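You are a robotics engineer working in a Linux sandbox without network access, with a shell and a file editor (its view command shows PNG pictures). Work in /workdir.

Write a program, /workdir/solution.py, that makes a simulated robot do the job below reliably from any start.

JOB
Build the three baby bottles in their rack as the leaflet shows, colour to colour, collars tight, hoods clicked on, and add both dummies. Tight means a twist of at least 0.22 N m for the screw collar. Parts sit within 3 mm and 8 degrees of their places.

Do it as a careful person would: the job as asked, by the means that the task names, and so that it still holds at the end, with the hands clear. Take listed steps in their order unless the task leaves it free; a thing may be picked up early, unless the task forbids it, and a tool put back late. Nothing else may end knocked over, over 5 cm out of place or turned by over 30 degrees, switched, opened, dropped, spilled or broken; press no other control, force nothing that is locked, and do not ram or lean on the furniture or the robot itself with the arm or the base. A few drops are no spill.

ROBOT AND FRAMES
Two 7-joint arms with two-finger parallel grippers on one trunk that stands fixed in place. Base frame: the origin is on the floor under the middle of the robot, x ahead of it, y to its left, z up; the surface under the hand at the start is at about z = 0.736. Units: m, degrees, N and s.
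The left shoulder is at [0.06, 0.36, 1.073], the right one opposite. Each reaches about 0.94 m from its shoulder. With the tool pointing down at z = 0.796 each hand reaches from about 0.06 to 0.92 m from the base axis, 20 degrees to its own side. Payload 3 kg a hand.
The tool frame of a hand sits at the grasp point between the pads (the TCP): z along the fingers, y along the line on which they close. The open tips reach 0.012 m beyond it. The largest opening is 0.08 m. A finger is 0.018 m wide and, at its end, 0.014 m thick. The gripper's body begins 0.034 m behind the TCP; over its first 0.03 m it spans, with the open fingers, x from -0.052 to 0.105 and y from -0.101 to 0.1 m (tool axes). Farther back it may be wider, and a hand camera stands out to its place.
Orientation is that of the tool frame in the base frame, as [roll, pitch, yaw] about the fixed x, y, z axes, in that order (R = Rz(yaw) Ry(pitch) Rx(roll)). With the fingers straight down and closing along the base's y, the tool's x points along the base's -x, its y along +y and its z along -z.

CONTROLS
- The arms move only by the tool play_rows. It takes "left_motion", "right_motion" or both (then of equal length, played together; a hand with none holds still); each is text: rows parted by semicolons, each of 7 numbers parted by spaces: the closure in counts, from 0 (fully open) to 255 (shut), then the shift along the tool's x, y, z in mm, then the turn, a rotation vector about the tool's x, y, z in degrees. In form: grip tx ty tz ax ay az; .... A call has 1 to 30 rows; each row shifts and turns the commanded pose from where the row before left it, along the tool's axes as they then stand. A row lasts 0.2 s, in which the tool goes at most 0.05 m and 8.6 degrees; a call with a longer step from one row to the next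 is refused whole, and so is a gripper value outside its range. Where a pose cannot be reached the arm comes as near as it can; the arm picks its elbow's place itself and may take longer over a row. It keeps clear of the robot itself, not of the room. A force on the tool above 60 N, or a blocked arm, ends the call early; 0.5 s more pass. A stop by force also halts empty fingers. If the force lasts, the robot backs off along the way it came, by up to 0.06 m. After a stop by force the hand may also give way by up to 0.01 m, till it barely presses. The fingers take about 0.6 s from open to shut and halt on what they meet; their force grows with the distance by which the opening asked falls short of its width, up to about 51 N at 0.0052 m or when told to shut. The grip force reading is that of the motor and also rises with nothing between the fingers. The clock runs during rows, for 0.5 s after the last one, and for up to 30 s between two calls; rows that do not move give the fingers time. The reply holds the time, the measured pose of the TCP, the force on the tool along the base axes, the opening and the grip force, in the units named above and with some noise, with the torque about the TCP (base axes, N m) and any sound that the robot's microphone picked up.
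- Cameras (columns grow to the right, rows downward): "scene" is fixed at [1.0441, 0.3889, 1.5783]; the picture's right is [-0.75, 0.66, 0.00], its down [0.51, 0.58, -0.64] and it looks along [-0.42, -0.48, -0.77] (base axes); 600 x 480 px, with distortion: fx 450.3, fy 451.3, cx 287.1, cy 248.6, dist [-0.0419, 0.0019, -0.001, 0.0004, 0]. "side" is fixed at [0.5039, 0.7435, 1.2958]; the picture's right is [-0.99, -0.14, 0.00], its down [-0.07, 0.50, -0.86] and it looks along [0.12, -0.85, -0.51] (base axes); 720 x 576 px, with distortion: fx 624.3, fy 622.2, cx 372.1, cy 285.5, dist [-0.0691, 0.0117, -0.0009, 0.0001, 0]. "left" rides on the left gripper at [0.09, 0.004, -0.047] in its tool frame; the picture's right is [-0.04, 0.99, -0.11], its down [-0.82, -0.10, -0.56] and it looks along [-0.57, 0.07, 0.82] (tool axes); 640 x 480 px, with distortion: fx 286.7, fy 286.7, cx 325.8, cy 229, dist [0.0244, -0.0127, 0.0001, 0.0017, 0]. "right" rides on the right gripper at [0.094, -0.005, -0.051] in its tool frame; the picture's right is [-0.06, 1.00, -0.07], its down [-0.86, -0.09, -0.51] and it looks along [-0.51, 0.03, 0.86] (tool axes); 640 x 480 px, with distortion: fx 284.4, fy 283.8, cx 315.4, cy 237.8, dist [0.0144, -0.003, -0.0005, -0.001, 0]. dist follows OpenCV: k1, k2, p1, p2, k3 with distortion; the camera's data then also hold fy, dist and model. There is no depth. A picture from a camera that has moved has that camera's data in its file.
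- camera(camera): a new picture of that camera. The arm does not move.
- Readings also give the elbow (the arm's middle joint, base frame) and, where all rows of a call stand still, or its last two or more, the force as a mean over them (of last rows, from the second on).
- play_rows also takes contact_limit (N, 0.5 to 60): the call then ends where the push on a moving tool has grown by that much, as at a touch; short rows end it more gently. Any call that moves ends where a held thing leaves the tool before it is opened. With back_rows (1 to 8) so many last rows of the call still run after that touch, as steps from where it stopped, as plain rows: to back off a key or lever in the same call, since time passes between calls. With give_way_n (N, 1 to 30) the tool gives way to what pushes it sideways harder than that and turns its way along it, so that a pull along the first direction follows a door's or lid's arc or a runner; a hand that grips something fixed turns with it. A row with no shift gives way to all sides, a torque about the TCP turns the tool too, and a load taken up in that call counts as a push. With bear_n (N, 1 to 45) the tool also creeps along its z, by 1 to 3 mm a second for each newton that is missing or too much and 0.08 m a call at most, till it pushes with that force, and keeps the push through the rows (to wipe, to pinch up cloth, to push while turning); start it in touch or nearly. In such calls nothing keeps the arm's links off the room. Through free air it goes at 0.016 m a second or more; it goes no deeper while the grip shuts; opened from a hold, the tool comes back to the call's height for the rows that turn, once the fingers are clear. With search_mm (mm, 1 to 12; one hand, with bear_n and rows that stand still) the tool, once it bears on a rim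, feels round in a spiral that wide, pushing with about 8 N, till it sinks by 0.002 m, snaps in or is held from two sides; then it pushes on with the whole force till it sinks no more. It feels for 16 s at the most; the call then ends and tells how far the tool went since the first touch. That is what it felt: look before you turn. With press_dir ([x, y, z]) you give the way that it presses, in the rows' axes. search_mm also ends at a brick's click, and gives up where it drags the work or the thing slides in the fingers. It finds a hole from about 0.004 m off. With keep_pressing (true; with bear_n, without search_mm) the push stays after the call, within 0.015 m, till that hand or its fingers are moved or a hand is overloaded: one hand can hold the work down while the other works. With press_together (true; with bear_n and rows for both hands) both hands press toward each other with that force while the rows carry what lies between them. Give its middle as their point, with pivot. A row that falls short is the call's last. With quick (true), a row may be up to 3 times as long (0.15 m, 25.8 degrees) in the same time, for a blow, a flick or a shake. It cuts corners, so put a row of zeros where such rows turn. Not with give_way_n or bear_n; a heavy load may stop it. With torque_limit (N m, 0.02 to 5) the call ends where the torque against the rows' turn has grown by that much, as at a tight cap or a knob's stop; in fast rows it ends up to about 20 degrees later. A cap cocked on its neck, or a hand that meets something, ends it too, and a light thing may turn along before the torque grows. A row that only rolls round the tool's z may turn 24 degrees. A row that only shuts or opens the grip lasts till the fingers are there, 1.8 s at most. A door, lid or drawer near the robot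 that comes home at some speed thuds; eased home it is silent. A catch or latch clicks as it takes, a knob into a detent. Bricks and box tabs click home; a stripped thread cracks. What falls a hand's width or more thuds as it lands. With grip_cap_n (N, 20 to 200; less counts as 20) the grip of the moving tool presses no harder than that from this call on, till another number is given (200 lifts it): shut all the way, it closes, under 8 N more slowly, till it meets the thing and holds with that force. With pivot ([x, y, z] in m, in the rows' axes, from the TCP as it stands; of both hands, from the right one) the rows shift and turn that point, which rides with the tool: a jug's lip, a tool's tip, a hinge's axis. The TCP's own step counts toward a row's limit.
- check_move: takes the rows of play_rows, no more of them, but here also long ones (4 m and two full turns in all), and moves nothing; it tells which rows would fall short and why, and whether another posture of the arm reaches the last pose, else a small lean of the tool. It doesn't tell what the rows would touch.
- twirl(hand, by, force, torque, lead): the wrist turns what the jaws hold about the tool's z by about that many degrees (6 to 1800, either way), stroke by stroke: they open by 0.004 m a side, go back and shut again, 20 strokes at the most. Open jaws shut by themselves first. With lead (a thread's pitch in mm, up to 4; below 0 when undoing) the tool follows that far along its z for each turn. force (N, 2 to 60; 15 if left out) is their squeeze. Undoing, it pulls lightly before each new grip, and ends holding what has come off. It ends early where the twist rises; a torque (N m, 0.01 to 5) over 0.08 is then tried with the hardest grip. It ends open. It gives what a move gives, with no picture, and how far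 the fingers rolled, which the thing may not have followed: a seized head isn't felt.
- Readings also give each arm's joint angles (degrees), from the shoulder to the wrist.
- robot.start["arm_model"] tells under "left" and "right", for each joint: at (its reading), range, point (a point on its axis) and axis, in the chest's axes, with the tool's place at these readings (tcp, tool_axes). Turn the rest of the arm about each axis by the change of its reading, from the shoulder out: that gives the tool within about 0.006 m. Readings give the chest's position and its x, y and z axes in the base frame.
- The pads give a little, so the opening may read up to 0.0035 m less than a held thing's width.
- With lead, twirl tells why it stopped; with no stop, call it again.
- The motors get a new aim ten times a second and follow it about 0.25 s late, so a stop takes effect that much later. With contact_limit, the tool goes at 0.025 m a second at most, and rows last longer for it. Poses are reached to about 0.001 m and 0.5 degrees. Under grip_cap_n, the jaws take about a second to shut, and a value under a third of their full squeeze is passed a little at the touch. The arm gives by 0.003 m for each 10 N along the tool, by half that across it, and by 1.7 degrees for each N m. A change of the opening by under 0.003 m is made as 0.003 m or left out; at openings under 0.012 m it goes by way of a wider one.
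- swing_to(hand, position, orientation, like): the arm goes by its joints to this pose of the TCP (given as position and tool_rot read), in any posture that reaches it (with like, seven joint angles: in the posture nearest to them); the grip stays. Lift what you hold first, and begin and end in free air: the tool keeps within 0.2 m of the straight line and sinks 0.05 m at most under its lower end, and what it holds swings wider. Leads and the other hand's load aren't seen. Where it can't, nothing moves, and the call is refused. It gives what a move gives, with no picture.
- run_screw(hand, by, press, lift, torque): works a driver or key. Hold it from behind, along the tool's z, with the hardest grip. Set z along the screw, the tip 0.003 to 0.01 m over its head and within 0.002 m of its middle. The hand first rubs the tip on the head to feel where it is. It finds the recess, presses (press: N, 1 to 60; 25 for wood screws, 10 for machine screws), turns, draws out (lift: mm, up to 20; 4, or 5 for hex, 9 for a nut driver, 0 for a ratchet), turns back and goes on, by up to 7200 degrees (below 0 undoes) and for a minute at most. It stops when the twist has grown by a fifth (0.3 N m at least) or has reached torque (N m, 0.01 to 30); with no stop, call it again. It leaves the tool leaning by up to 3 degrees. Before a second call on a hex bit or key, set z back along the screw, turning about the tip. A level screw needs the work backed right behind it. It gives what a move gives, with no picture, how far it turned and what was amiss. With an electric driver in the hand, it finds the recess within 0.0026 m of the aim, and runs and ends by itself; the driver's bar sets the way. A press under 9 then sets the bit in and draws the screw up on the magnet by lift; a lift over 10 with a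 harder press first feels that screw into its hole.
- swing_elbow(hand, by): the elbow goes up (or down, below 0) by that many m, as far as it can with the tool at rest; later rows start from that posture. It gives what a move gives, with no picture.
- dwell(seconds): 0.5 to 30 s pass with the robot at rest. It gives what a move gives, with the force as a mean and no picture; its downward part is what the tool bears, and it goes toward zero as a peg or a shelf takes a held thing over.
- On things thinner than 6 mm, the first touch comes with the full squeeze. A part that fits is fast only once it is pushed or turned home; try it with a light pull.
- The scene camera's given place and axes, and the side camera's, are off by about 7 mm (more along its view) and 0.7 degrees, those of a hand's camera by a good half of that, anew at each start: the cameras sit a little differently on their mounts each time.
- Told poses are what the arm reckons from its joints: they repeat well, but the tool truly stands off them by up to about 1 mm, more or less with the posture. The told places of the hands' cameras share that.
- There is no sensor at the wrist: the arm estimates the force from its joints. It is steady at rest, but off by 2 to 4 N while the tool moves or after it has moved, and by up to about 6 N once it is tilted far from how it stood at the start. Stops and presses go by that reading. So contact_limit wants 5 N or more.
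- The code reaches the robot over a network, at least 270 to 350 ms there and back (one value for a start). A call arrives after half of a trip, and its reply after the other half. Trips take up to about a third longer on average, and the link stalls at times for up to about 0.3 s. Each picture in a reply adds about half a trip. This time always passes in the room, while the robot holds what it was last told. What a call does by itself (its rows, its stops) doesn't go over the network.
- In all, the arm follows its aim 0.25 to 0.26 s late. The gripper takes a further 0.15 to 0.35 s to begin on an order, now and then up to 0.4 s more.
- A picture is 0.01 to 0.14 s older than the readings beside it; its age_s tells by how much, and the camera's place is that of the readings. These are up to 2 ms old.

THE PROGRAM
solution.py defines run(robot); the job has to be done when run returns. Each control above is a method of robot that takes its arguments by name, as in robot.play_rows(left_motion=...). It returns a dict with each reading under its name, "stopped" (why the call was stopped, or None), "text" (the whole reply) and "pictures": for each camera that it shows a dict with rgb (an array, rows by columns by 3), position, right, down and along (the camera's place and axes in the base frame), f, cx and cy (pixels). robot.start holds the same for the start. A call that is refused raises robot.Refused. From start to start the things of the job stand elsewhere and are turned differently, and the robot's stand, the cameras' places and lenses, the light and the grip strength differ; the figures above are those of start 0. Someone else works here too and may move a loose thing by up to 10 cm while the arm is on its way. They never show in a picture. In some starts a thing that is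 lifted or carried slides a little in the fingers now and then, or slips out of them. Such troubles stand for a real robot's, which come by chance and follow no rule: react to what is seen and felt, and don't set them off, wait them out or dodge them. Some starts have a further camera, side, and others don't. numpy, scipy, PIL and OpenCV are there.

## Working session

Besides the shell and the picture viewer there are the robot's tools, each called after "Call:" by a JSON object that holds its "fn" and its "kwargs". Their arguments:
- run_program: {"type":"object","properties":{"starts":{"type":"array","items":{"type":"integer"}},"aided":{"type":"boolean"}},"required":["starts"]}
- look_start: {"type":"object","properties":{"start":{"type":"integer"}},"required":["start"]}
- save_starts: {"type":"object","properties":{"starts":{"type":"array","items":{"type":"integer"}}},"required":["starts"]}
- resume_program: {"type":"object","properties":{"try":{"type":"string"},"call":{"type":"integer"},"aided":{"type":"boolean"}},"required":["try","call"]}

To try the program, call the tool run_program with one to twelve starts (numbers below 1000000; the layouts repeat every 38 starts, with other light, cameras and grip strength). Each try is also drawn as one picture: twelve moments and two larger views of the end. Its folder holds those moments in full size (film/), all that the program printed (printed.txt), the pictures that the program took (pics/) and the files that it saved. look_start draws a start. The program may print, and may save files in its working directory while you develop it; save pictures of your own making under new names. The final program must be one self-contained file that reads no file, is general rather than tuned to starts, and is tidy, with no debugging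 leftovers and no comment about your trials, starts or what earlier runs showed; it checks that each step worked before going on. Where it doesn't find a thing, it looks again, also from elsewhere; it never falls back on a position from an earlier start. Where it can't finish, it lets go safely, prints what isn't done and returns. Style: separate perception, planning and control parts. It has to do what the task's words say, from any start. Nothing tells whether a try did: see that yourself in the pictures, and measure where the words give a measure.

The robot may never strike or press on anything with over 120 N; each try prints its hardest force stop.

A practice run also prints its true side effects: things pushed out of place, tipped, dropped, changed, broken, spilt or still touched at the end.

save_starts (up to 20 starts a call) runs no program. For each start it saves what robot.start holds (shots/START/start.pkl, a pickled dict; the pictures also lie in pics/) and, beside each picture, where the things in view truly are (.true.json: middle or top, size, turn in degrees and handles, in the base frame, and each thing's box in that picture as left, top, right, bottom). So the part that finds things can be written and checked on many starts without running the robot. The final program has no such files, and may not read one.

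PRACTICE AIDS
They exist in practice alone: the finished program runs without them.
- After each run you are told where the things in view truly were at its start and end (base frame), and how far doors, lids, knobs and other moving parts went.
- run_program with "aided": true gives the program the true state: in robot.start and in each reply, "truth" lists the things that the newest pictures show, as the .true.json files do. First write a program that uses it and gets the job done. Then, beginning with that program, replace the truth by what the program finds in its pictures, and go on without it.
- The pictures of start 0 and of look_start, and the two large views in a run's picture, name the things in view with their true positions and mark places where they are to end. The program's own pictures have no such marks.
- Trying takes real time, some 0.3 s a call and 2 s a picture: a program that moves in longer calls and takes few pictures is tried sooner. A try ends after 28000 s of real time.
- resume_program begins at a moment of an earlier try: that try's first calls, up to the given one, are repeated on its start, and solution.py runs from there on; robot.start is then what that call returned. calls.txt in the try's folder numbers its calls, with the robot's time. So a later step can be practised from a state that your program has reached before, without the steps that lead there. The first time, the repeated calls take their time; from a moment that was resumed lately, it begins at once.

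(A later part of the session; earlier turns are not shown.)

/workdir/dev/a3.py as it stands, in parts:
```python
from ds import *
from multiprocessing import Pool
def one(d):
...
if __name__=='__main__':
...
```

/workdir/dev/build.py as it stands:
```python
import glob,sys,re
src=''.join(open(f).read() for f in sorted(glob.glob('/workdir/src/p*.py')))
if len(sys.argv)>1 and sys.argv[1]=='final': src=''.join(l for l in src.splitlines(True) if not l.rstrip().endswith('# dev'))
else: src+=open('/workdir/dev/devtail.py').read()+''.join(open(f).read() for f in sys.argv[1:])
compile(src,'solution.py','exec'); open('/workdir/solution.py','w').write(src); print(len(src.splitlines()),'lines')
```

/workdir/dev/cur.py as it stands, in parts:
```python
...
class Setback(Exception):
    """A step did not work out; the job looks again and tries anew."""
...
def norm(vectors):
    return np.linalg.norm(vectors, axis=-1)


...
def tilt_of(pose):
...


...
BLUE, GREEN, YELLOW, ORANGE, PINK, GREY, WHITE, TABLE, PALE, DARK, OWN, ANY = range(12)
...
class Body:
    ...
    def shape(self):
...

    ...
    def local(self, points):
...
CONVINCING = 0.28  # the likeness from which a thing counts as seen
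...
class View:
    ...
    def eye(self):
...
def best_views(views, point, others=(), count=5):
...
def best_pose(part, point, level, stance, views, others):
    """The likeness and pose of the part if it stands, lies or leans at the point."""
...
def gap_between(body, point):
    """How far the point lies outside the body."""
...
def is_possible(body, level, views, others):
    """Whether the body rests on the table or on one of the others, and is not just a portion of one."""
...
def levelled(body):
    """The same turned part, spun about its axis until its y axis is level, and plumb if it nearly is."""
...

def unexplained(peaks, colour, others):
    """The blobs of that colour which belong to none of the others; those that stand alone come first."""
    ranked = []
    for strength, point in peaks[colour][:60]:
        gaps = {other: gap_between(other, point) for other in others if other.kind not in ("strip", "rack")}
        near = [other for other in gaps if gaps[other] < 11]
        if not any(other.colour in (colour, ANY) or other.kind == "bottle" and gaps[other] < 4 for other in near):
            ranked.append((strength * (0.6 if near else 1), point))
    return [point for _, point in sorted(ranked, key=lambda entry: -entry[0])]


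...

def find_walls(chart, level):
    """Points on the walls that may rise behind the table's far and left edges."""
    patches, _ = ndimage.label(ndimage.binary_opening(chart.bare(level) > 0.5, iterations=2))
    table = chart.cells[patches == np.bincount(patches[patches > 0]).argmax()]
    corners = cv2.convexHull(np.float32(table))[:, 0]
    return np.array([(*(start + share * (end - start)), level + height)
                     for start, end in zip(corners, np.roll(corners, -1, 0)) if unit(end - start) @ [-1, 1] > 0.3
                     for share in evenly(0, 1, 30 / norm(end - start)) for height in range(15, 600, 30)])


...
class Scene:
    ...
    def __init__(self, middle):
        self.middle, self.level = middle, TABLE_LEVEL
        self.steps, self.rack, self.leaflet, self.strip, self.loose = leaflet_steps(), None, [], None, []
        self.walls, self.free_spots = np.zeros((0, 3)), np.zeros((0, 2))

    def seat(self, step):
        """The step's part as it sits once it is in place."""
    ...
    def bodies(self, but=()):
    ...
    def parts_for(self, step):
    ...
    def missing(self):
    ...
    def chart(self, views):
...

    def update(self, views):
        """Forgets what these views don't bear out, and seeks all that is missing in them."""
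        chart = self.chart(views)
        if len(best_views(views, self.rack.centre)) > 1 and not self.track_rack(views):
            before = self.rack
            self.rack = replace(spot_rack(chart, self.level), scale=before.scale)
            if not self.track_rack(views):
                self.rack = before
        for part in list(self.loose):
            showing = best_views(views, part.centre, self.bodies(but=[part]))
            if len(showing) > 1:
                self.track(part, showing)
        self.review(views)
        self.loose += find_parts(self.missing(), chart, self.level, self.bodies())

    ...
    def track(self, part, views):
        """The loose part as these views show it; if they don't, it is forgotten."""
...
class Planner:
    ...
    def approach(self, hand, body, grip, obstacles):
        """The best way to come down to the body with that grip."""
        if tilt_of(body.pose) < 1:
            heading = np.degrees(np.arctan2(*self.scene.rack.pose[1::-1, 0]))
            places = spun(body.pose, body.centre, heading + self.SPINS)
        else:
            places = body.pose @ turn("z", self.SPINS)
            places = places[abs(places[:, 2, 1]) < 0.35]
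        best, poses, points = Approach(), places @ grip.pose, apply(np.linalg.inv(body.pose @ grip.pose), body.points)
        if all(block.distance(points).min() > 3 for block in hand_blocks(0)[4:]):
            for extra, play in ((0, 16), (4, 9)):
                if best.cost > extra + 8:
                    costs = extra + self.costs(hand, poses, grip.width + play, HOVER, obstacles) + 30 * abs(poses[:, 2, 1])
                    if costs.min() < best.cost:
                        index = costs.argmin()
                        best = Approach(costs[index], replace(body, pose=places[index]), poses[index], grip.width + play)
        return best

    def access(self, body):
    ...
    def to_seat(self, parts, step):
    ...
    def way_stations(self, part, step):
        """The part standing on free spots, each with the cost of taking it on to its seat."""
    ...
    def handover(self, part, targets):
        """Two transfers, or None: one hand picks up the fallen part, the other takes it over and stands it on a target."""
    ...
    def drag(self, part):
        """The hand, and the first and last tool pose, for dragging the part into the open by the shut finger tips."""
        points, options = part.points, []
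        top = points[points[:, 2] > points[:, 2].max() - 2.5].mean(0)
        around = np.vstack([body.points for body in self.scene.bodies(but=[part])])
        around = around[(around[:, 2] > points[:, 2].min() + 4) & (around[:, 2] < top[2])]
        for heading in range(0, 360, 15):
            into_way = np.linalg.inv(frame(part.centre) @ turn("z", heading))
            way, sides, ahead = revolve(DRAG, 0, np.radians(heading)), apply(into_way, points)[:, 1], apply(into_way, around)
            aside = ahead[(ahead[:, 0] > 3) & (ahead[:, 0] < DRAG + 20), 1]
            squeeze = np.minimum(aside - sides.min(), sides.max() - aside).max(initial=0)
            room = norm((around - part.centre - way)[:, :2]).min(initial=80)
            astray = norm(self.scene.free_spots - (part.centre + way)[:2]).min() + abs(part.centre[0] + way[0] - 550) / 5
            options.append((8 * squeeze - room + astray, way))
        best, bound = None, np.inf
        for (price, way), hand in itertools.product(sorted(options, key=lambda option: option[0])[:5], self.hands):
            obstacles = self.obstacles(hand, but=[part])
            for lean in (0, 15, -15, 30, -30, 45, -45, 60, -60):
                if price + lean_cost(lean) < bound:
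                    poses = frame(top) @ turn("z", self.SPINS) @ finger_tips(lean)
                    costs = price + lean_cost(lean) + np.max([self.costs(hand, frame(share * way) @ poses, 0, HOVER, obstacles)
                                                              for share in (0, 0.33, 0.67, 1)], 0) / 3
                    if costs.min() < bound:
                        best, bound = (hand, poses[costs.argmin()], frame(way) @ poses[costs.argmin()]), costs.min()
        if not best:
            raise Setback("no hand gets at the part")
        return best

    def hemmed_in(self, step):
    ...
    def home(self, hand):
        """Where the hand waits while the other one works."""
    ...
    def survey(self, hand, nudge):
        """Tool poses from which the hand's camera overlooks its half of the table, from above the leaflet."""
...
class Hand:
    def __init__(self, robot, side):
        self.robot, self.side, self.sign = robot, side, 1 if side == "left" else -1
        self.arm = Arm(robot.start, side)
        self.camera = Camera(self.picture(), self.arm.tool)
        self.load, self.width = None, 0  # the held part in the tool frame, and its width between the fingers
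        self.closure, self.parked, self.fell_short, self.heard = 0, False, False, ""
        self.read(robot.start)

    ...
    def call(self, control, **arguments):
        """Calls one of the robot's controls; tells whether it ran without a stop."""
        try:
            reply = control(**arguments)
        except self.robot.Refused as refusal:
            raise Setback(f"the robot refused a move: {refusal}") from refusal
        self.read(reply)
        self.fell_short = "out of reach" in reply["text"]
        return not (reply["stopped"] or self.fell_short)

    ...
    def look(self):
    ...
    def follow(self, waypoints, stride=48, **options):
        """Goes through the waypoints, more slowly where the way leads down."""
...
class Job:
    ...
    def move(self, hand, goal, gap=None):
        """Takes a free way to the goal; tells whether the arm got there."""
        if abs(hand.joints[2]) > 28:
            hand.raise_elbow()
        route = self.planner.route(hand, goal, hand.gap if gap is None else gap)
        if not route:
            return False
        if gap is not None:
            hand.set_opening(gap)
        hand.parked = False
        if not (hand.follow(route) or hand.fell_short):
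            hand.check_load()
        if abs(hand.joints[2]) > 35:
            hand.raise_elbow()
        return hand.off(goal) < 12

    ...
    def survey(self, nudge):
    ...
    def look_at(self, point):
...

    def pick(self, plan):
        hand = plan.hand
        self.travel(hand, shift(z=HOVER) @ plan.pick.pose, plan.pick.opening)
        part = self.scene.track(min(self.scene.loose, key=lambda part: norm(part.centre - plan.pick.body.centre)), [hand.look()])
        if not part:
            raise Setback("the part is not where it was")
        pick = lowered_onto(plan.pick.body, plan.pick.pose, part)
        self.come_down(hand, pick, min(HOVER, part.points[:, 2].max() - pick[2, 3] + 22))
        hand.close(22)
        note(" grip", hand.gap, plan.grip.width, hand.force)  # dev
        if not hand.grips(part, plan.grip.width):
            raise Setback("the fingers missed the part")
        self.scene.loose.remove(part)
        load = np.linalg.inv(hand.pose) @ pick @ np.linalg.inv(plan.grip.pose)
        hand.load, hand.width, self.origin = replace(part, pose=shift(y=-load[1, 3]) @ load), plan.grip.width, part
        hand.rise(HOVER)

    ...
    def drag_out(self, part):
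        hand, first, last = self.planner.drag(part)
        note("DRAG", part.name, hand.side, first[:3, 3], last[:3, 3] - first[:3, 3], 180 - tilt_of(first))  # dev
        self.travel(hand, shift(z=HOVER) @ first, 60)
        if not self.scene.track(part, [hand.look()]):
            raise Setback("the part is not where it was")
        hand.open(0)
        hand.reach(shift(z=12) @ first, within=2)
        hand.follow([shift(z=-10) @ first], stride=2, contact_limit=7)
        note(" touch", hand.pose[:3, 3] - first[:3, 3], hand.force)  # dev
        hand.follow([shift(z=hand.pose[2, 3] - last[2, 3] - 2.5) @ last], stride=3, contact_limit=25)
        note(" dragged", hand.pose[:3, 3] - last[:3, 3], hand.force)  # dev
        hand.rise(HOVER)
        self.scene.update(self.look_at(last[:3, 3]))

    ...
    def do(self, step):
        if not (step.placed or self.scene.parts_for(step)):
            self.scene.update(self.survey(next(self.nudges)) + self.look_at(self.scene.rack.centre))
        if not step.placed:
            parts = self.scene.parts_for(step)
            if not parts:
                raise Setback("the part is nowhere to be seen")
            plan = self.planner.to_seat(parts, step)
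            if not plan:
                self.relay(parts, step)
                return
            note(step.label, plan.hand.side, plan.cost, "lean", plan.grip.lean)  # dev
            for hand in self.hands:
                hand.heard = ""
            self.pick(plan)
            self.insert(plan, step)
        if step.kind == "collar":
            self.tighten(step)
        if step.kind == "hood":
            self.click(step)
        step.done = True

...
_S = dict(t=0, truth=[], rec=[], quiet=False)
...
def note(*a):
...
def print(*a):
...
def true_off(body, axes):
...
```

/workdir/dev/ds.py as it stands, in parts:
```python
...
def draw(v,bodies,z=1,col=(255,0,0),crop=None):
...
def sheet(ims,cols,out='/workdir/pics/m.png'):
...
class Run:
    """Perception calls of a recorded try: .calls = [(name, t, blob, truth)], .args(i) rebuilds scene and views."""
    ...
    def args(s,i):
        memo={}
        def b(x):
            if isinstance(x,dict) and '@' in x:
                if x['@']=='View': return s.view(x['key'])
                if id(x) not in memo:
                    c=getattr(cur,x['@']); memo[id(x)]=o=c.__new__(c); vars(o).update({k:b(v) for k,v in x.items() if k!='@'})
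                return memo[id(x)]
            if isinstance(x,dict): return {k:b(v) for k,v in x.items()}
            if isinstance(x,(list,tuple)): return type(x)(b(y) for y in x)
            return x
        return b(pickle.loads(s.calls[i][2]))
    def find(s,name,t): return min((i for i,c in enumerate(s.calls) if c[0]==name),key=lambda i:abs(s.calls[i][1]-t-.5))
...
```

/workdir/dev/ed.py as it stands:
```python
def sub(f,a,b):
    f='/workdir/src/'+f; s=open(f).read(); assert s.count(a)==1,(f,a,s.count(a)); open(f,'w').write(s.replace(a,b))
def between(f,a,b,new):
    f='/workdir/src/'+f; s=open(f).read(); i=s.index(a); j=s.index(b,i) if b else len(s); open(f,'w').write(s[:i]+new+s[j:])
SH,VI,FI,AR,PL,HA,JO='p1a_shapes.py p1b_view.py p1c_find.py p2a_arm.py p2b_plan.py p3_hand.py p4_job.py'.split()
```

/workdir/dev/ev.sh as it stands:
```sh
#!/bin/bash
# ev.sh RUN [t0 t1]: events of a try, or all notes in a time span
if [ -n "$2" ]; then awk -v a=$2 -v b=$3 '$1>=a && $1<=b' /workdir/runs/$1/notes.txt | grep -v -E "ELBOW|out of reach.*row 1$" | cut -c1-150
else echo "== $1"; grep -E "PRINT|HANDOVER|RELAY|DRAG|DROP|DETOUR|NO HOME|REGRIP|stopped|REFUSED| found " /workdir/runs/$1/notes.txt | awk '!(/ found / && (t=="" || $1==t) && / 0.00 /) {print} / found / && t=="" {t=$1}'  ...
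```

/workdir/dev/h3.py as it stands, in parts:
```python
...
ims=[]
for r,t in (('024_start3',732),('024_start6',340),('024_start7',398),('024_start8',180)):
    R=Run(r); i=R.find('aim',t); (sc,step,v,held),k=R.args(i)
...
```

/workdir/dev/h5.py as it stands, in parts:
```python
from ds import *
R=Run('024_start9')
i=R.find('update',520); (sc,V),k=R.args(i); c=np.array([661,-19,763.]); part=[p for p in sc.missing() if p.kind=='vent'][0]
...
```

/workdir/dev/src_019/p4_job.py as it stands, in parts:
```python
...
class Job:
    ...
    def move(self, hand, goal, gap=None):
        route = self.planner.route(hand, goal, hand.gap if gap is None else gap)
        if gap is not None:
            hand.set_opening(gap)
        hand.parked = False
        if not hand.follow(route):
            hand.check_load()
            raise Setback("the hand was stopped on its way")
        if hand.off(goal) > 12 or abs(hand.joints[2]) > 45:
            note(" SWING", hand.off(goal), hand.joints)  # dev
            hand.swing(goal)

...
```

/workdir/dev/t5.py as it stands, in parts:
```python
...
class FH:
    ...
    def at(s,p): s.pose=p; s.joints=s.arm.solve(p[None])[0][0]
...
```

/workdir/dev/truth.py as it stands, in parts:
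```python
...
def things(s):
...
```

View /workdir/pics/m.png

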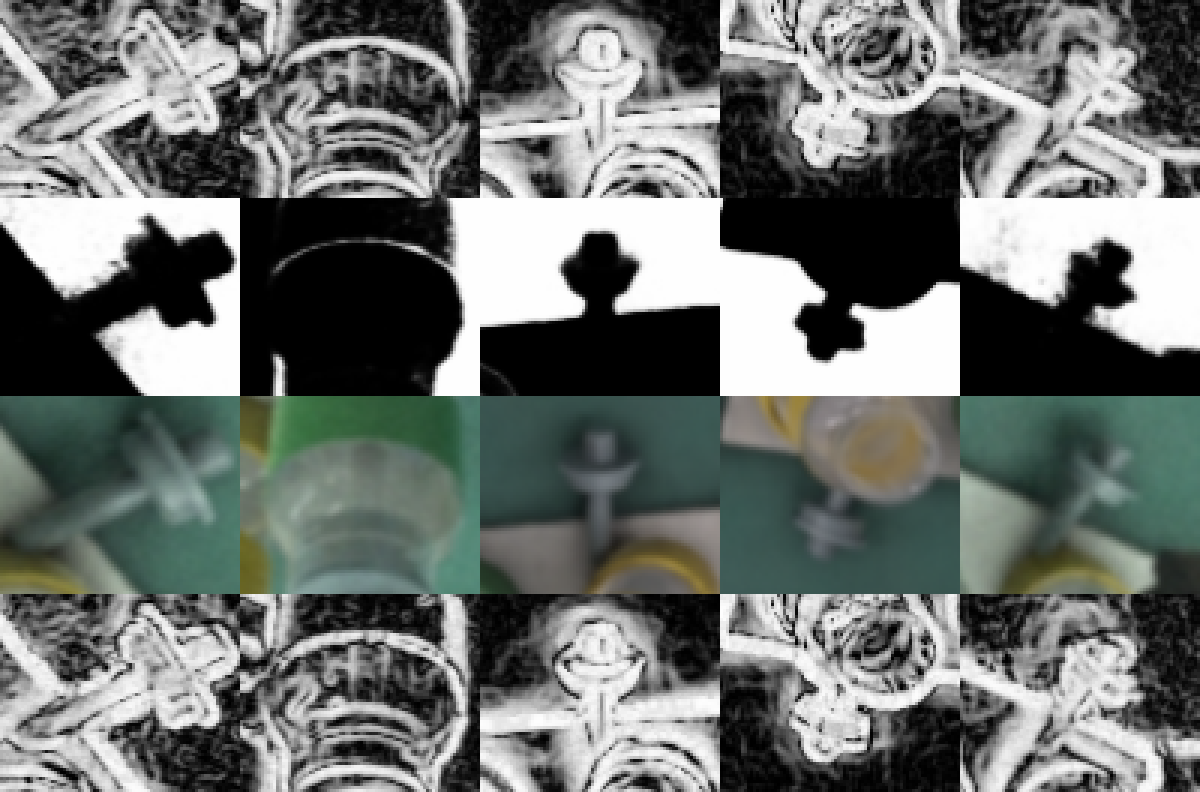

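```bash
cd /workdir/dev; export OMP_NUM_THREADS=1 OPENBLAS_NUM_THREADS=1; cat > e31.py <<'E'
from ed import *
between(FI,'def unexplained(','def find_walls','''def unexplained(peaks, colour, others, ceiling):
    """The blobs of that colour which belong to none of the others and don't float; those that stand alone come first."""
    ranked = []
    for strength, point in peaks:
        gaps = {other: gap_between(other, point) for other in others}
        near = [other for other in others if gaps[other] < 11 and other.kind not in ("strip", "rack")]
        borne = point[2] < ceiling or any(gaps[other] < 50 for other in others if other.kind != "leaflet")
        if borne and not any(other.colour in (colour, ANY) or other.kind == "bottle" and gaps[other] < 4 for other in near):
            ranked.append((strength * (0.6 if near else 1), point))
    return [point for _, point in sorted(ranked, key=lambda entry: -entry[0])]


def find_parts(wanted, chart, level, known, refuted=(), least=CONVINCING):
    """Those of the wanted parts that the chart's views show, beside the known things."""
    wanted, found, matches = list(wanted), [], []
    leaflet = [body for body in known if body.kind == "leaflet"]
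    peaks = {colour: [peak for peak in blobs if len(best_views(chart.views, peak[1], leaflet)) > 1][:60]
             for colour, blobs in chart.peaks(level, {part.colour for part in wanted}).items()}
    for stance, count, doubt, needed in (("stands", 20, 0, 0.42), ("lies", 7, 0.03, 0.42), ("leans", 4, 0.08, least)):
        others = known + found
        for part in {part.name: part for part in wanted}.values():
            points = unexplained(peaks[part.colour], part.colour, others, level + part.shape.height + 25)
            for point in [point for point in points if stance == "leans" or point[2] < level + 90][:count]:
                views = best_views(chart.views, point, leaflet)
                score, body = best_pose(part, point, level, stance, views, others)
                matches.append((score - doubt - 0.15 * sum(norm(body.centre - old.centre) < 15 for old in refuted), body, views))
        for score, body, views in sorted(matches, key=lambda match: -match[0]):
            same = [part for part in wanted if part.name == body.name]
            apart = all(norm(body.centre - other.centre) > 25 for other in found)
            if same and score > needed and apart and is_possible(body, level, views, known + found):
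                wanted.remove(same[0])
                found.append(levelled(body))
                note("found", body.name, body.centre, tilt_of(body.pose), score, stance, true_off(body, np.eye(4)))  # dev
    return found


''')
sub(FI,'        self.walls, self.free_spots = np.zeros((0, 3)), np.zeros((0, 2))\n','        self.walls, self.free_spots = np.zeros((0, 3)), np.zeros((0, 2))\n        self.refuted = []  # sightings that a close look did not bear out\n')
sub(FI,'    def update(self, views):','    def update(self, views, least=CONVINCING):')
sub(FI,'        self.loose += find_parts(self.missing(), chart, self.level, self.bodies())','        self.loose += find_parts(self.missing(), chart, self.level, self.bodies(), self.refuted, least)')
sub(JO,'self.survey(next(self.nudges)) + self.look_at(self.scene.rack.centre))','self.survey(next(self.nudges)) + self.look_at(self.scene.rack.centre), least=0.14)')
sub(JO,'''        part = self.scene.track(min(self.scene.loose, key=lambda part: norm(part.centre - plan.pick.body.centre)), [hand.look()])
        if not part:
            raise Setback("the part is not where it was")
''','''        part = self.confirm(hand, min(self.scene.loose, key=lambda part: norm(part.centre - plan.pick.body.centre)))
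''')
sub(JO,'''        if not self.scene.track(part, [hand.look()]):
            raise Setback("the part is not where it was")
''','''        self.confirm(hand, part)
''')
sub(JO,'    def pick(self, plan):','''    def confirm(self, hand, part):
        """The loose part as the hand sees it from close by."""
        seen = self.scene.track(part, [hand.look()])
        if not seen:
            self.scene.refuted.append(part)
            raise Setback("the part is not where it was")
        return seen

    def pick(self, plan):''')
E
python3 e31.py; sed -i "s/^        return b(pickle.loads(s.calls\[i\]\[2\]))/        r=b(pickle.loads(s.calls[i][2])); vars(r[0][0]).setdefault('refuted',[]); return r/" ds.py
cat > h6.py <<'E'
from ds import *
from t5 import FH
cur._S['echo']=1
R=Run('024_start9')
for t in (465,520):
    a,k=R.args(R.find('update',t)); t0=time.time(); a[0].update(a[1],least=.14 if t>500 else .28); print(time.time()-t0)
ims=[]
for r,t,idx in (('024_start3',408,5),('024_start8',1163,12)):
    R=Run(r); (sc,V),k=R.args(R.find('update',t)); cur._S['echo']=0; sc.update(V)
    H=[FH(R.st,s,R.cams[s]) for s in ('left','right')]; pl=Planner(sc,H)
    for h in H: h.at(pl.home(h))
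    st=sc.steps[idx]; P=sc.parts_for(st); print([(p.centre,tilt_of(p.pose),sc.rack.local(p.at(0)),sc.rack.local(p.at(p.shape.height))) for p in P])
    print(bool(pl.to_seat(P,st)),bool(pl.handover(P[0],pl.way_stations(P[0],st))))
    (s2,V),k=R.args(R.find('update',311 if idx==5 else t)); ims+=[draw(v,P,2,crop=(P[0].centre,400,330)) for v in V[:3]]
sheet(ims,3)
E
python3 h6.py | grep -v -E " track| rack| sight| covers"
```

```text
   0 found vent [661.1 -19.3 764.4] 83.6 0.36 leans 
18.406732082366943
   0 found vent [743.3 -211.2 777.3] 180.0 0.29 leans 
42.9039351940155
[(array([714.58,   6.14, 758.38]), np.float64(75.50482702245259), array([42.39, -6.27, 11.34]), array([48.99, 51.64, 26.41]))]
False False
[(array([494.41, -13.76, 769.8 ]), np.float64(0.0), array([-10.78, -33.72,   7.1 ]), array([-10.78, -33.72,  44.4 ]))]
False False
```

View /workdir/pics/m.png

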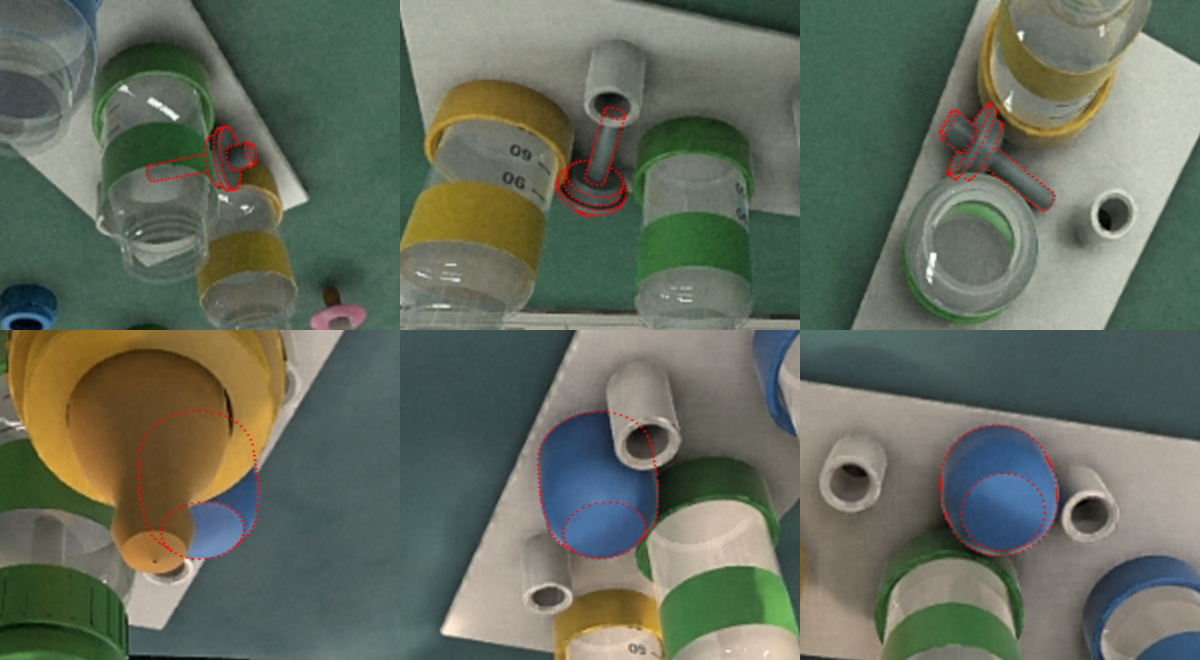

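```bash
cd /workdir/dev; export OMP_NUM_THREADS=1 OPENBLAS_NUM_THREADS=1; cat > e32.py <<'E'
from ed import *
sub(PL,'''        if not best:
            raise Setback("no hand gets at the part")
        return best
''','''        return best
''')
sub(PL,'for dragging the part into the open by the shut finger tips."""','for dragging the part into the open by the shut finger tips; or None."""')
sub(JO,'''        hand, first, last = self.planner.drag(part)
''','''        plan = self.planner.drag(part)
        if not plan:
            self.scene.loose.remove(part)
            self.scene.refuted.append(part)
            self.scene.update(self.look_at(part.centre))
            raise Setback("no hand gets at the part")
        hand, first, last = plan
''')
sub(JO,'        if not (hand.follow(route) or hand.fell_short):\n','        if not hand.follow(route):\n')
sub(HA,'''        self.fell_short = "out of reach" in reply["text"]
        return not (reply["stopped"] or self.fell_short)''','''        return not (reply["stopped"] or "out of reach" in reply["text"])''')
sub(HA,'self.closure, self.parked, self.fell_short, self.heard = 0, False, False, ""','self.closure, self.parked, self.heard = 0, False, ""')
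E
python3 e32.py; python3 build.py x_drop.py; (python3 a3.py 024 > /tmp/a3.txt 2>&1 &)
```

```text
2107 lines
```

Call:
{"fn": "run_program", "kwargs": {"starts": [12,14,16,17,18,19], "aided": true}}

```text
start 12: the program ran to its end; ended at 8207 s after 2253 calls; force stops 0; side effects: none; picture: runs/026_start12/film.png
truly, at the start (base frame, m): bottle rack middle [0.544, 0.103, 0.762], turned -88.0 degrees; baby bottle middle [0.48, 0.295, 0.795], turned 116.0 degrees; air vent middle [0.834, -0.204, 0.774], turned -2.0 degrees; bottle teat middle [0.603, 0.276, 0.763], turned 118.0 degrees; baby bottle middle [0.679, 0.345, 0.795], turned -138.0 degrees; air vent middle [0.635, -0.315, 0.779], turned -37.0 degrees; bottle teat middle [0.506, 0.461, 0.763], turned -151.0 degrees; baby bottle middle [0.401, 0.367, 0.795], turned -87.0 degrees; air vent middle [0.38, -0.043, 0.774], turned -28.0 degrees; bottle teat middle [0.678, 0.149, 0.763], turned -145.0 degrees; baby dummy middle [0.483, -0.331, 0.765], turned 47.0 degrees; baby dummy middle [0.704, -0.128, 0.765], turned -116.0 degrees; screw collar middle [0.533, -0.239, 0.757], turned -85.0 degrees; bottle hood middle [0.356, -0.157, 0.764], turned -29.0 degrees; screw collar middle [0.457, -0.223, 0.757], turned 44.0 degrees; bottle hood middle [0.52, -0.099, 0.764], turned -53.0 degrees
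truly, at the end (base frame, m): bottle rack middle [0.544, 0.103, 0.762], turned -88.0 degrees; baby bottle middle [0.467, 0.295, 0.795], turned 113.0 degrees; air vent middle [0.834, -0.204, 0.774], turned -2.0 degrees; bottle teat middle [0.603, 0.276, 0.763], turned 118.0 degrees; baby bottle middle [0.679, 0.346, 0.795], turned -138.0 degrees; air vent middle [0.635, -0.315, 0.779], turned -37.0 degrees; bottle teat middle [0.506, 0.461, 0.763], turned -151.0 degrees; baby bottle middle [0.401, 0.367, 0.795], turned -87.0 degrees; air vent middle [0.38, -0.043, 0.774], turned -28.0 degrees; bottle teat middle [0.678, 0.149, 0.763], turned -145.0 degrees; baby dummy middle [0.483, -0.331, 0.765], turned 47.0 degrees; baby dummy middle [0.704, -0.128, 0.765], turned -116.0 degrees; screw collar middle [0.533, -0.239, 0.757], turned -85.0 degrees; bottle hood middle [0.356, -0.157, 0.764], turned -29.0 degrees; screw collar middle [0.457, -0.223, 0.757], turned 44.0 degrees; bottle hood middle [0.52, -0.099, 0.764], turned -53.0 degrees
Not done: the bottle at the blue ring; the bottle at the green ring; the bottle at the yellow ring; the vent at the blue ring; the vent at the green ring; the vent at the yellow ring; the teat at the blue ring; the teat at the green ring; the teat at the yellow ring; the collar at the blue ring; the collar at the green ring; the collar at the yellow ring; the hood at the blue ring; the hood at the green ring; the hood at the yellow ring; dummy 1; dummy 2.
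setbacks 55 twists

start 14: the program ran to its end; ended at 2278 s after 985 calls; force stops 0; side effects: none; picture: runs/026_start14/film.png
truly, at the start (base frame, m): bottle rack middle [0.593, -0.027, 0.762], turned -103.0 degrees; baby bottle middle [0.505, 0.258, 0.796], turned 177.0 degrees; air vent middle [0.506, -0.005, 0.774], turned 27.0 degrees; bottle teat middle [0.702, 0.425, 0.763], turned 163.0 degrees; baby bottle middle [0.73, 0.185, 0.796], turned 41.0 degrees; air vent middle [0.465, -0.397, 0.774], turned -141.0 degrees; bottle teat middle [0.671, 0.116, 0.763], turned -99.0 degrees; baby bottle middle [0.737, 0.267, 0.796], turned 93.0 degrees; air vent middle [0.684, -0.369, 0.774], turned -126.0 degrees; bottle teat middle [0.39, -0.306, 0.763], turned -46.0 degrees; baby dummy middle [0.401, -0.472, 0.766], turned -8.0 degrees; baby dummy middle [0.39, -0.401, 0.766], turned 24.0 degrees; screw collar middle [0.451, -0.19, 0.757], turned 83.0 degrees; bottle hood middle [0.361, -0.223, 0.764], turned -109.0 degrees; screw collar middle [0.595, 0.183, 0.757], turned -37.0 degrees; bottle hood middle [0.447, 0.039, 0.764], turned 157.0 degrees
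truly, at the end (base frame, m): bottle rack middle [0.6, -0.028, 0.762], turned -103.0 degrees; baby bottle middle [0.64, 0.053, 0.803], turned 19.0 degrees; air vent middle [0.641, 0.053, 0.839], turned -142.0 degrees; baby bottle middle [0.621, -0.032, 0.803], turned -129.0 degrees; air vent middle [0.621, -0.032, 0.839], turned 149.0 degrees; bottle teat middle [0.621, -0.032, 0.875], turned 141.0 degrees; baby bottle middle [0.601, -0.117, 0.803], turned -169.0 degrees; air vent middle [0.601, -0.118, 0.839], turned 144.0 degrees; bottle teat middle [0.641, 0.053, 0.875], turned -128.0 degrees; baby dummy middle [0.579, 0.022, 0.775], turned -178.0 degrees; baby dummy middle [0.559, -0.063, 0.775], turned -168.0 degrees; screw collar middle [0.64, 0.053, 0.855], turned 77.0 degrees; bottle hood middle [0.64, 0.053, 0.879], turned 130.0 degrees; screw collar middle [0.621, -0.032, 0.855], turned -92.0 degrees; bottle hood middle [0.621, -0.032, 0.879], turned -166.0 degrees; screw collar middle [0.601, -0.117, 0.855], turned 123.0 degrees
All three bottles are built and both dummies are in.
setbacks 9 twists 0.36 0.34 0.21 0.38

start 16: the program ran to its end; ended at 1477 s after 695 calls; force stops 0; side effects: baby blue was dropped, not set down; picture: runs/026_start16/film.png
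truly, at the start (base frame, m): bottle rack middle [0.561, 0.145, 0.749], turned 30.0 degrees; baby bottle middle [0.519, 0.342, 0.785], turned -117.0 degrees; air vent middle [0.371, 0.032, 0.762], turned 96.0 degrees; bottle teat middle [0.686, 0.574, 0.75], turned 107.0 degrees; baby bottle middle [0.435, 0.297, 0.785], turned 51.0 degrees; air vent middle [0.555, -0.213, 0.762], turned -48.0 degrees; bottle teat middle [0.407, 0.405, 0.75], turned 167.0 degrees; baby bottle middle [0.55, 0.45, 0.785], turned 173.0 degrees; air vent middle [0.382, -0.023, 0.762], turned -90.0 degrees; bottle teat middle [0.352, 0.238, 0.75], turned -36.0 degrees; baby dummy middle [0.746, -0.139, 0.752], turned -68.0 degrees; baby dummy middle [0.539, -0.093, 0.752], turned -164.0 degrees; screw collar middle [0.433, -0.195, 0.743], turned -28.0 degrees; bottle hood middle [0.407, -0.298, 0.751], turned 143.0 degrees; screw collar middle [0.513, -0.347, 0.743], turned -108.0 degrees; bottle hood middle [0.378, -0.112, 0.751], turned 105.0 degrees
truly, at the end (base frame, m): bottle rack middle [0.562, 0.145, 0.749], turned 30.0 degrees; baby bottle middle [0.471, 0.118, 0.792], turned 31.0 degrees; air vent middle [0.632, 0.209, 0.831], turned -84.0 degrees; bottle teat middle [0.471, 0.118, 0.869], turned -132.0 degrees; baby bottle middle [0.551, 0.165, 0.792], turned -145.0 degrees; air vent middle [0.471, 0.118, 0.831], turned 144.0 degrees; bottle teat middle [0.631, 0.209, 0.869], turned -108.0 degrees; baby bottle middle [0.632, 0.21, 0.792], turned -80.0 degrees; air vent middle [0.551, 0.165, 0.831], turned 128.0 degrees; baby dummy middle [0.538, 0.093, 0.763], turned 19.0 degrees; baby dummy middle [0.619, 0.14, 0.763], turned 176.0 degrees; screw collar middle [0.471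, 0.118, 0.847], turned -66.0 degrees; bottle hood middle [0.471, 0.118, 0.874], turned 173.0 degrees; screw collar middle [0.551, 0.165, 0.847], turned -83.0 degrees; bottle hood middle [0.551, 0.165, 0.874], turned 165.0 degrees; screw collar middle [0.632, 0.21, 0.847], turned 34.0 degrees
All three bottles are built and both dummies are in.
setbacks 6 twists 0.32 0.38 0.31 0.45

start 17: the program ran to its end; ended at 2494 s after 1004 calls; force stops 0; side effects: baby yellow was dropped, not set down; picture: runs/026_start17/film.png
truly, at the start (base frame, m): bottle rack middle [0.595, 0.178, 0.758], turned -116.0 degrees; baby bottle middle [0.778, 0.251, 0.791], turned -41.0 degrees; air vent middle [0.499, -0.184, 0.77], turned 133.0 degrees; bottle teat middle [0.737, 0.06, 0.759], turned -6.0 degrees; baby bottle middle [0.476, 0.327, 0.791], turned 54.0 degrees; air vent middle [0.801, -0.093, 0.77], turned -41.0 degrees; bottle teat middle [0.517, 0.227, 0.759], turned -134.0 degrees; baby bottle middle [0.538, 0.459, 0.791], turned -76.0 degrees; air vent middle [0.749, 0.109, 0.77], turned -14.0 degrees; bottle teat middle [0.74, 0.536, 0.759], turned -150.0 degrees; baby dummy middle [0.58, -0.034, 0.761], turned 15.0 degrees; baby dummy middle [0.469, -0.277, 0.761], turned -125.0 degrees; screw collar middle [0.334, -0.182, 0.753], turned 92.0 degrees; bottle hood middle [0.789, 0.648, 0.76], turned -70.0 degrees; screw collar middle [0.441, 0.152, 0.753], turned 24.0 degrees; bottle hood middle [0.472, -0.022, 0.76], turned 152.0 degrees
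truly, at the end (base frame, m): bottle rack middle [0.6, 0.179, 0.758], turned -117.0 degrees; baby bottle middle [0.657, 0.246, 0.798], turned 99.0 degrees; air vent middle [0.657, 0.246, 0.833], turned -28.0 degrees; baby bottle middle [0.618, 0.17, 0.798], turned 151.0 degrees; bottle teat middle [0.618, 0.17, 0.868], turned -42.0 degrees; baby bottle middle [0.579, 0.095, 0.798], turned 69.0 degrees; air vent middle [0.579, 0.095, 0.833], turned 62.0 degrees; bottle teat middle [0.657, 0.245, 0.868], turned -49.0 degrees; baby dummy middle [0.553, 0.156, 0.771], turned -50.0 degrees; baby dummy middle [0.592, 0.232, 0.771], turned 85.0 degrees; screw collar middle [0.657, 0.246, 0.848], turned 78.0 degrees; bottle hood middle [0.654, 0.235, 0.874], turned -104.0 degrees; screw collar middle [0.618, 0.17, 0.848], turned -79.0 degrees; bottle hood middle [0.618, 0.17, 0.872], turned 112.0 degrees; screw collar middle [0.579, 0.095, 0.848], turned 116.0 degrees; bottle hood middle [0.579, 0.095, 0.872], turned 76.0 degrees
Not done: the vent at the blue ring; the teat at the blue ring; the collar at the blue ring; the hood at the blue ring.
setbacks 15 twists 0.31 0.10 0.20 0.34 0.24 0.31 0.17 0.26 0.29

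start 18: the program ran to its end; ended at 1659 s after 779 calls; force stops 0; side effects: baby collar yellow was dropped, not set down; picture: runs/026_start18/film.png
truly, at the start (base frame, m): bottle rack middle [0.574, -0.017, 0.767], turned 156.0 degrees; baby bottle middle [0.636, 0.28, 0.802], turned 20.0 degrees; air vent middle [0.53, -0.256, 0.78], turned 174.0 degrees; bottle teat middle [0.761, 0.113, 0.768], turned -142.0 degrees; baby bottle middle [0.645, -0.177, 0.802], turned -81.0 degrees; air vent middle [0.691, -0.612, 0.78], turned 157.0 degrees; bottle teat middle [0.736, 0.298, 0.768], turned -27.0 degrees; baby bottle middle [0.488, 0.229, 0.802], turned 11.0 degrees; air vent middle [0.528, -0.497, 0.78], turned 74.0 degrees; bottle teat middle [0.616, 0.148, 0.768], turned 83.0 degrees; baby dummy middle [0.41, -0.485, 0.771], turned -125.0 degrees; baby dummy middle [0.439, -0.324, 0.771], turned -154.0 degrees; screw collar middle [0.845, -0.414, 0.762], turned 176.0 degrees; bottle hood middle [0.518, -0.374, 0.769], turned -111.0 degrees; screw collar middle [0.591, -0.433, 0.762], turned -154.0 degrees; bottle hood middle [0.446, -0.224, 0.769], turned 63.0 degrees
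truly, at the end (base frame, m): bottle rack middle [0.574, -0.016, 0.767], turned 156.0 degrees; baby bottle middle [0.649, -0.071, 0.809], turned -70.0 degrees; air vent middle [0.649, -0.071, 0.847], turned 83.0 degrees; bottle teat middle [0.567, -0.036, 0.884], turned 105.0 degrees; baby bottle middle [0.566, -0.035, 0.809], turned 162.0 degrees; air vent middle [0.485, 0.002, 0.847], turned -178.0 degrees; bottle teat middle [0.649, -0.071, 0.884], turned -167.0 degrees; baby bottle middle [0.484, 0.002, 0.809], turned -134.0 degrees; air vent middle [0.567, -0.035, 0.847], turned 28.0 degrees; bottle teat middle [0.485, 0.002, 0.884], turned 51.0 degrees; baby dummy middle [0.546, 0.033, 0.781], turned 78.0 degrees; baby dummy middle [0.629, -0.003, 0.781], turned -14.0 degrees; screw collar middle [0.649, -0.071, 0.862], turned 97.0 degrees; bottle hood middle [0.649, -0.071, 0.888], turned -72.0 degrees; screw collar middle [0.566, -0.035, 0.862], turned -177.0 degrees; bottle hood middle [0.566, -0.035, 0.888], turned 83.0 degrees
All three bottles are built and both dummies are in.
setbacks 7 twists 0.19 0.35 0.28 0.30 0.32

start 19: the program ran to its end; ended at 3548 s after 1370 calls; force stops 0; side effects: none; picture: runs/026_start19/film.png
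truly, at the start (base frame, m): bottle rack middle [0.642, -0.108, 0.756], turned -98.0 degrees; baby bottle middle [0.509, 0.085, 0.793], turned -171.0 degrees; air vent middle [0.71, -0.55, 0.769], turned 34.0 degrees; bottle teat middle [0.446, -0.007, 0.757], turned 66.0 degrees; baby bottle middle [0.763, 0.139, 0.793], turned 142.0 degrees; air vent middle [0.768, -0.398, 0.769], turned 33.0 degrees; bottle teat middle [0.64, 0.288, 0.757], turned 51.0 degrees; baby bottle middle [0.777, 0.257, 0.793], turned 93.0 degrees; air vent middle [0.755, -0.201, 0.769], turned -61.0 degrees; bottle teat middle [0.622, 0.139, 0.757], turned 37.0 degrees; baby dummy middle [0.802, -0.485, 0.76], turned -134.0 degrees; baby dummy middle [0.506, -0.628, 0.76], turned 76.0 degrees; screw collar middle [0.766, -0.272, 0.75], turned -89.0 degrees; bottle hood middle [0.436, -0.491, 0.758], turned -54.0 degrees; screw collar middle [0.518, -0.471, 0.75], turned 86.0 degrees; bottle hood middle [0.483, -0.266, 0.758], turned -172.0 degrees
truly, at the end (base frame, m): bottle rack middle [0.644, -0.109, 0.756], turned -99.0 degrees; baby bottle middle [0.682, -0.017, 0.801], turned 159.0 degrees; air vent middle [0.682, -0.017, 0.841], turned -42.0 degrees; bottle teat middle [0.652, -0.207, 0.881], turned 8.0 degrees; baby bottle middle [0.668, -0.112, 0.801], turned -51.0 degrees; air vent middle [0.652, -0.207, 0.841], turned -20.0 degrees; bottle teat middle [0.682, -0.017, 0.881], turned -91.0 degrees; baby bottle middle [0.652, -0.207, 0.801], turned 143.0 degrees; air vent middle [0.667, -0.112, 0.841], turned 32.0 degrees; bottle teat middle [0.668, -0.112, 0.881], turned -152.0 degrees; baby dummy middle [0.617, -0.055, 0.77], turned -173.0 degrees; baby dummy middle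 [0.603, -0.151, 0.77], turned -74.0 degrees; screw collar middle [0.682, -0.017, 0.858], turned -92.0 degrees; bottle hood middle [0.441, -0.256, 0.759], turned -36.0 degrees; screw collar middle [0.668, -0.112, 0.858], turned 66.0 degrees; bottle hood middle [0.486, -0.269, 0.758], turned -170.0 degrees
Not done: the hood at the blue ring; the hood at the green ring; the hood at the yellow ring.
setbacks 31 twists 0.42 0.31 0.60 0.37
```

```bash
cd /workdir/dev; cat /tmp/a3.txt | cut -c1-200; ./ev.sh 026_start12 | head -14; ./ev.sh 026_start12 90 330 | grep -v found | head -50
```

```text
('_start3', 17, 17, 14, [], [])
('_start5', 17, 17, 74, [], ['found vent [704.1 -433.5 768.5] 0.00 0.36 leans '])
('_start6', 17, 17, 111, [('vent', array([ 795., -240.,  769.]), 0)], ['found vent [795.3 -240.1 768.5] 0.00 0.38 leans '])
('_start7', 17, 17, 46, [], [])
('_start8', 17, 17, 85, [], [])
('_start9', 17, 17, 129, [], ['found teat [397.5 388.8 767.3] 1.19 0.43 leans '])
== 026_start12
  97 found yellow collar [659.9 2.4 734.7] 1.54 0.30 leans 
 196 found yellow bottle [400.6 372.1 771.8] 0.00 0.49 stands true[0.4 -5.1 23.2] t0
 196 found green bottle [683.0 348.0 774.1] 0.00 0.42 stands true[-4.0 -3.0 20.9] t0
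 196 found green hood [521.9 -101.7 743.2] 0.00 0.34 leans true[-1.9 2.7 20.8] t0
 196 found vent [377.9 -43.6 754.5] 0.00 0.33 leans true[2.1 0.6 19.5] t0
 196 found teat [604.2 278.9 738.6] 0.00 0.33 leans true[-1.2 -2.9 24.4] t0
 196 found vent [628.0 -295.2 749.7] 180.0 0.24 leans 
 196 found vent [640.7 -322.4 756.8] 0.00 0.23 leans true[-5.7 7.4 22.2] t0
 196 found blue collar [354.0 -159.9 734.0] 0.00 0.17 leans 
 196 found blue bottle [358.9 -157.9 771.0] 0.00 0.16 leans 
 234 ! bottle blue: the part is not where it was.
 253 found vent [634.1 -190.6 742.3] 163.0 0.32 leans 
 253 found blue hood [356.0 -155.0 743.3] 0.00 0.30 leans true[-0.0 -2.0 20.7] t0
  97 shift 66.8
 196  rack [-0.5 0.5 0.9 -0.1] 0.31 
 196  track green collar [1.6 -0.5 0.2] 0.00 0.45
 196  track blue hood [1.1 0.1 -0.3] 0.00 0.37
 196  track yellow hood [1.0 -0.4 0.5] 0.00 0.54
 196  track teat [1.8 -0.9 0.1] 0.00 0.50
 196  track vent [-0.4 0.6 0.9] 0.00 0.22
 196  track yellow collar [0.7 -0.4 -1.6] 0.00 0.32
 196  sight dummy [-1.2 0.3 0.9] 1.80 0.08 
 196  sight dummy [-0.2 -1.4 0.5] 1.78 0.07 
 196  sight yellow bottle [-0.1 0.2 -0.8] 0.84 0.04 
 196  sight green bottle [-0.2 -0.1 0.2] 1.21 0.08 
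 196  sight blue bottle [0.5 -0.3 -0.1] 0.41 0.05 
 196 the bottle at the blue ring left 0.83 lean 0
 234  track blue bottle [0.6 0.8 0.0] 0.00 0.07
 234 PRINT Setback with the bottle at the blue ring: the part is not where it was.
 253  track green collar [-1.1 1.7 0.5] 0.00 0.15
 253  track blue hood [0.3 2.8 0.1] 0.00 0.24
 253  track green hood [-1.3 3.7 -0.3] 0.00 0.30
 253  track vent [1.7 2.0 -0.2] 0.00 0.15
 253  track vent [-2.3 -0.7 -0.4] 180.0 0.20
 253  track vent [0.2 1.1 -0.1] 0.00 0.09
 253  track blue collar [-0.7 0.6 -0.1] 0.00 0.10
```

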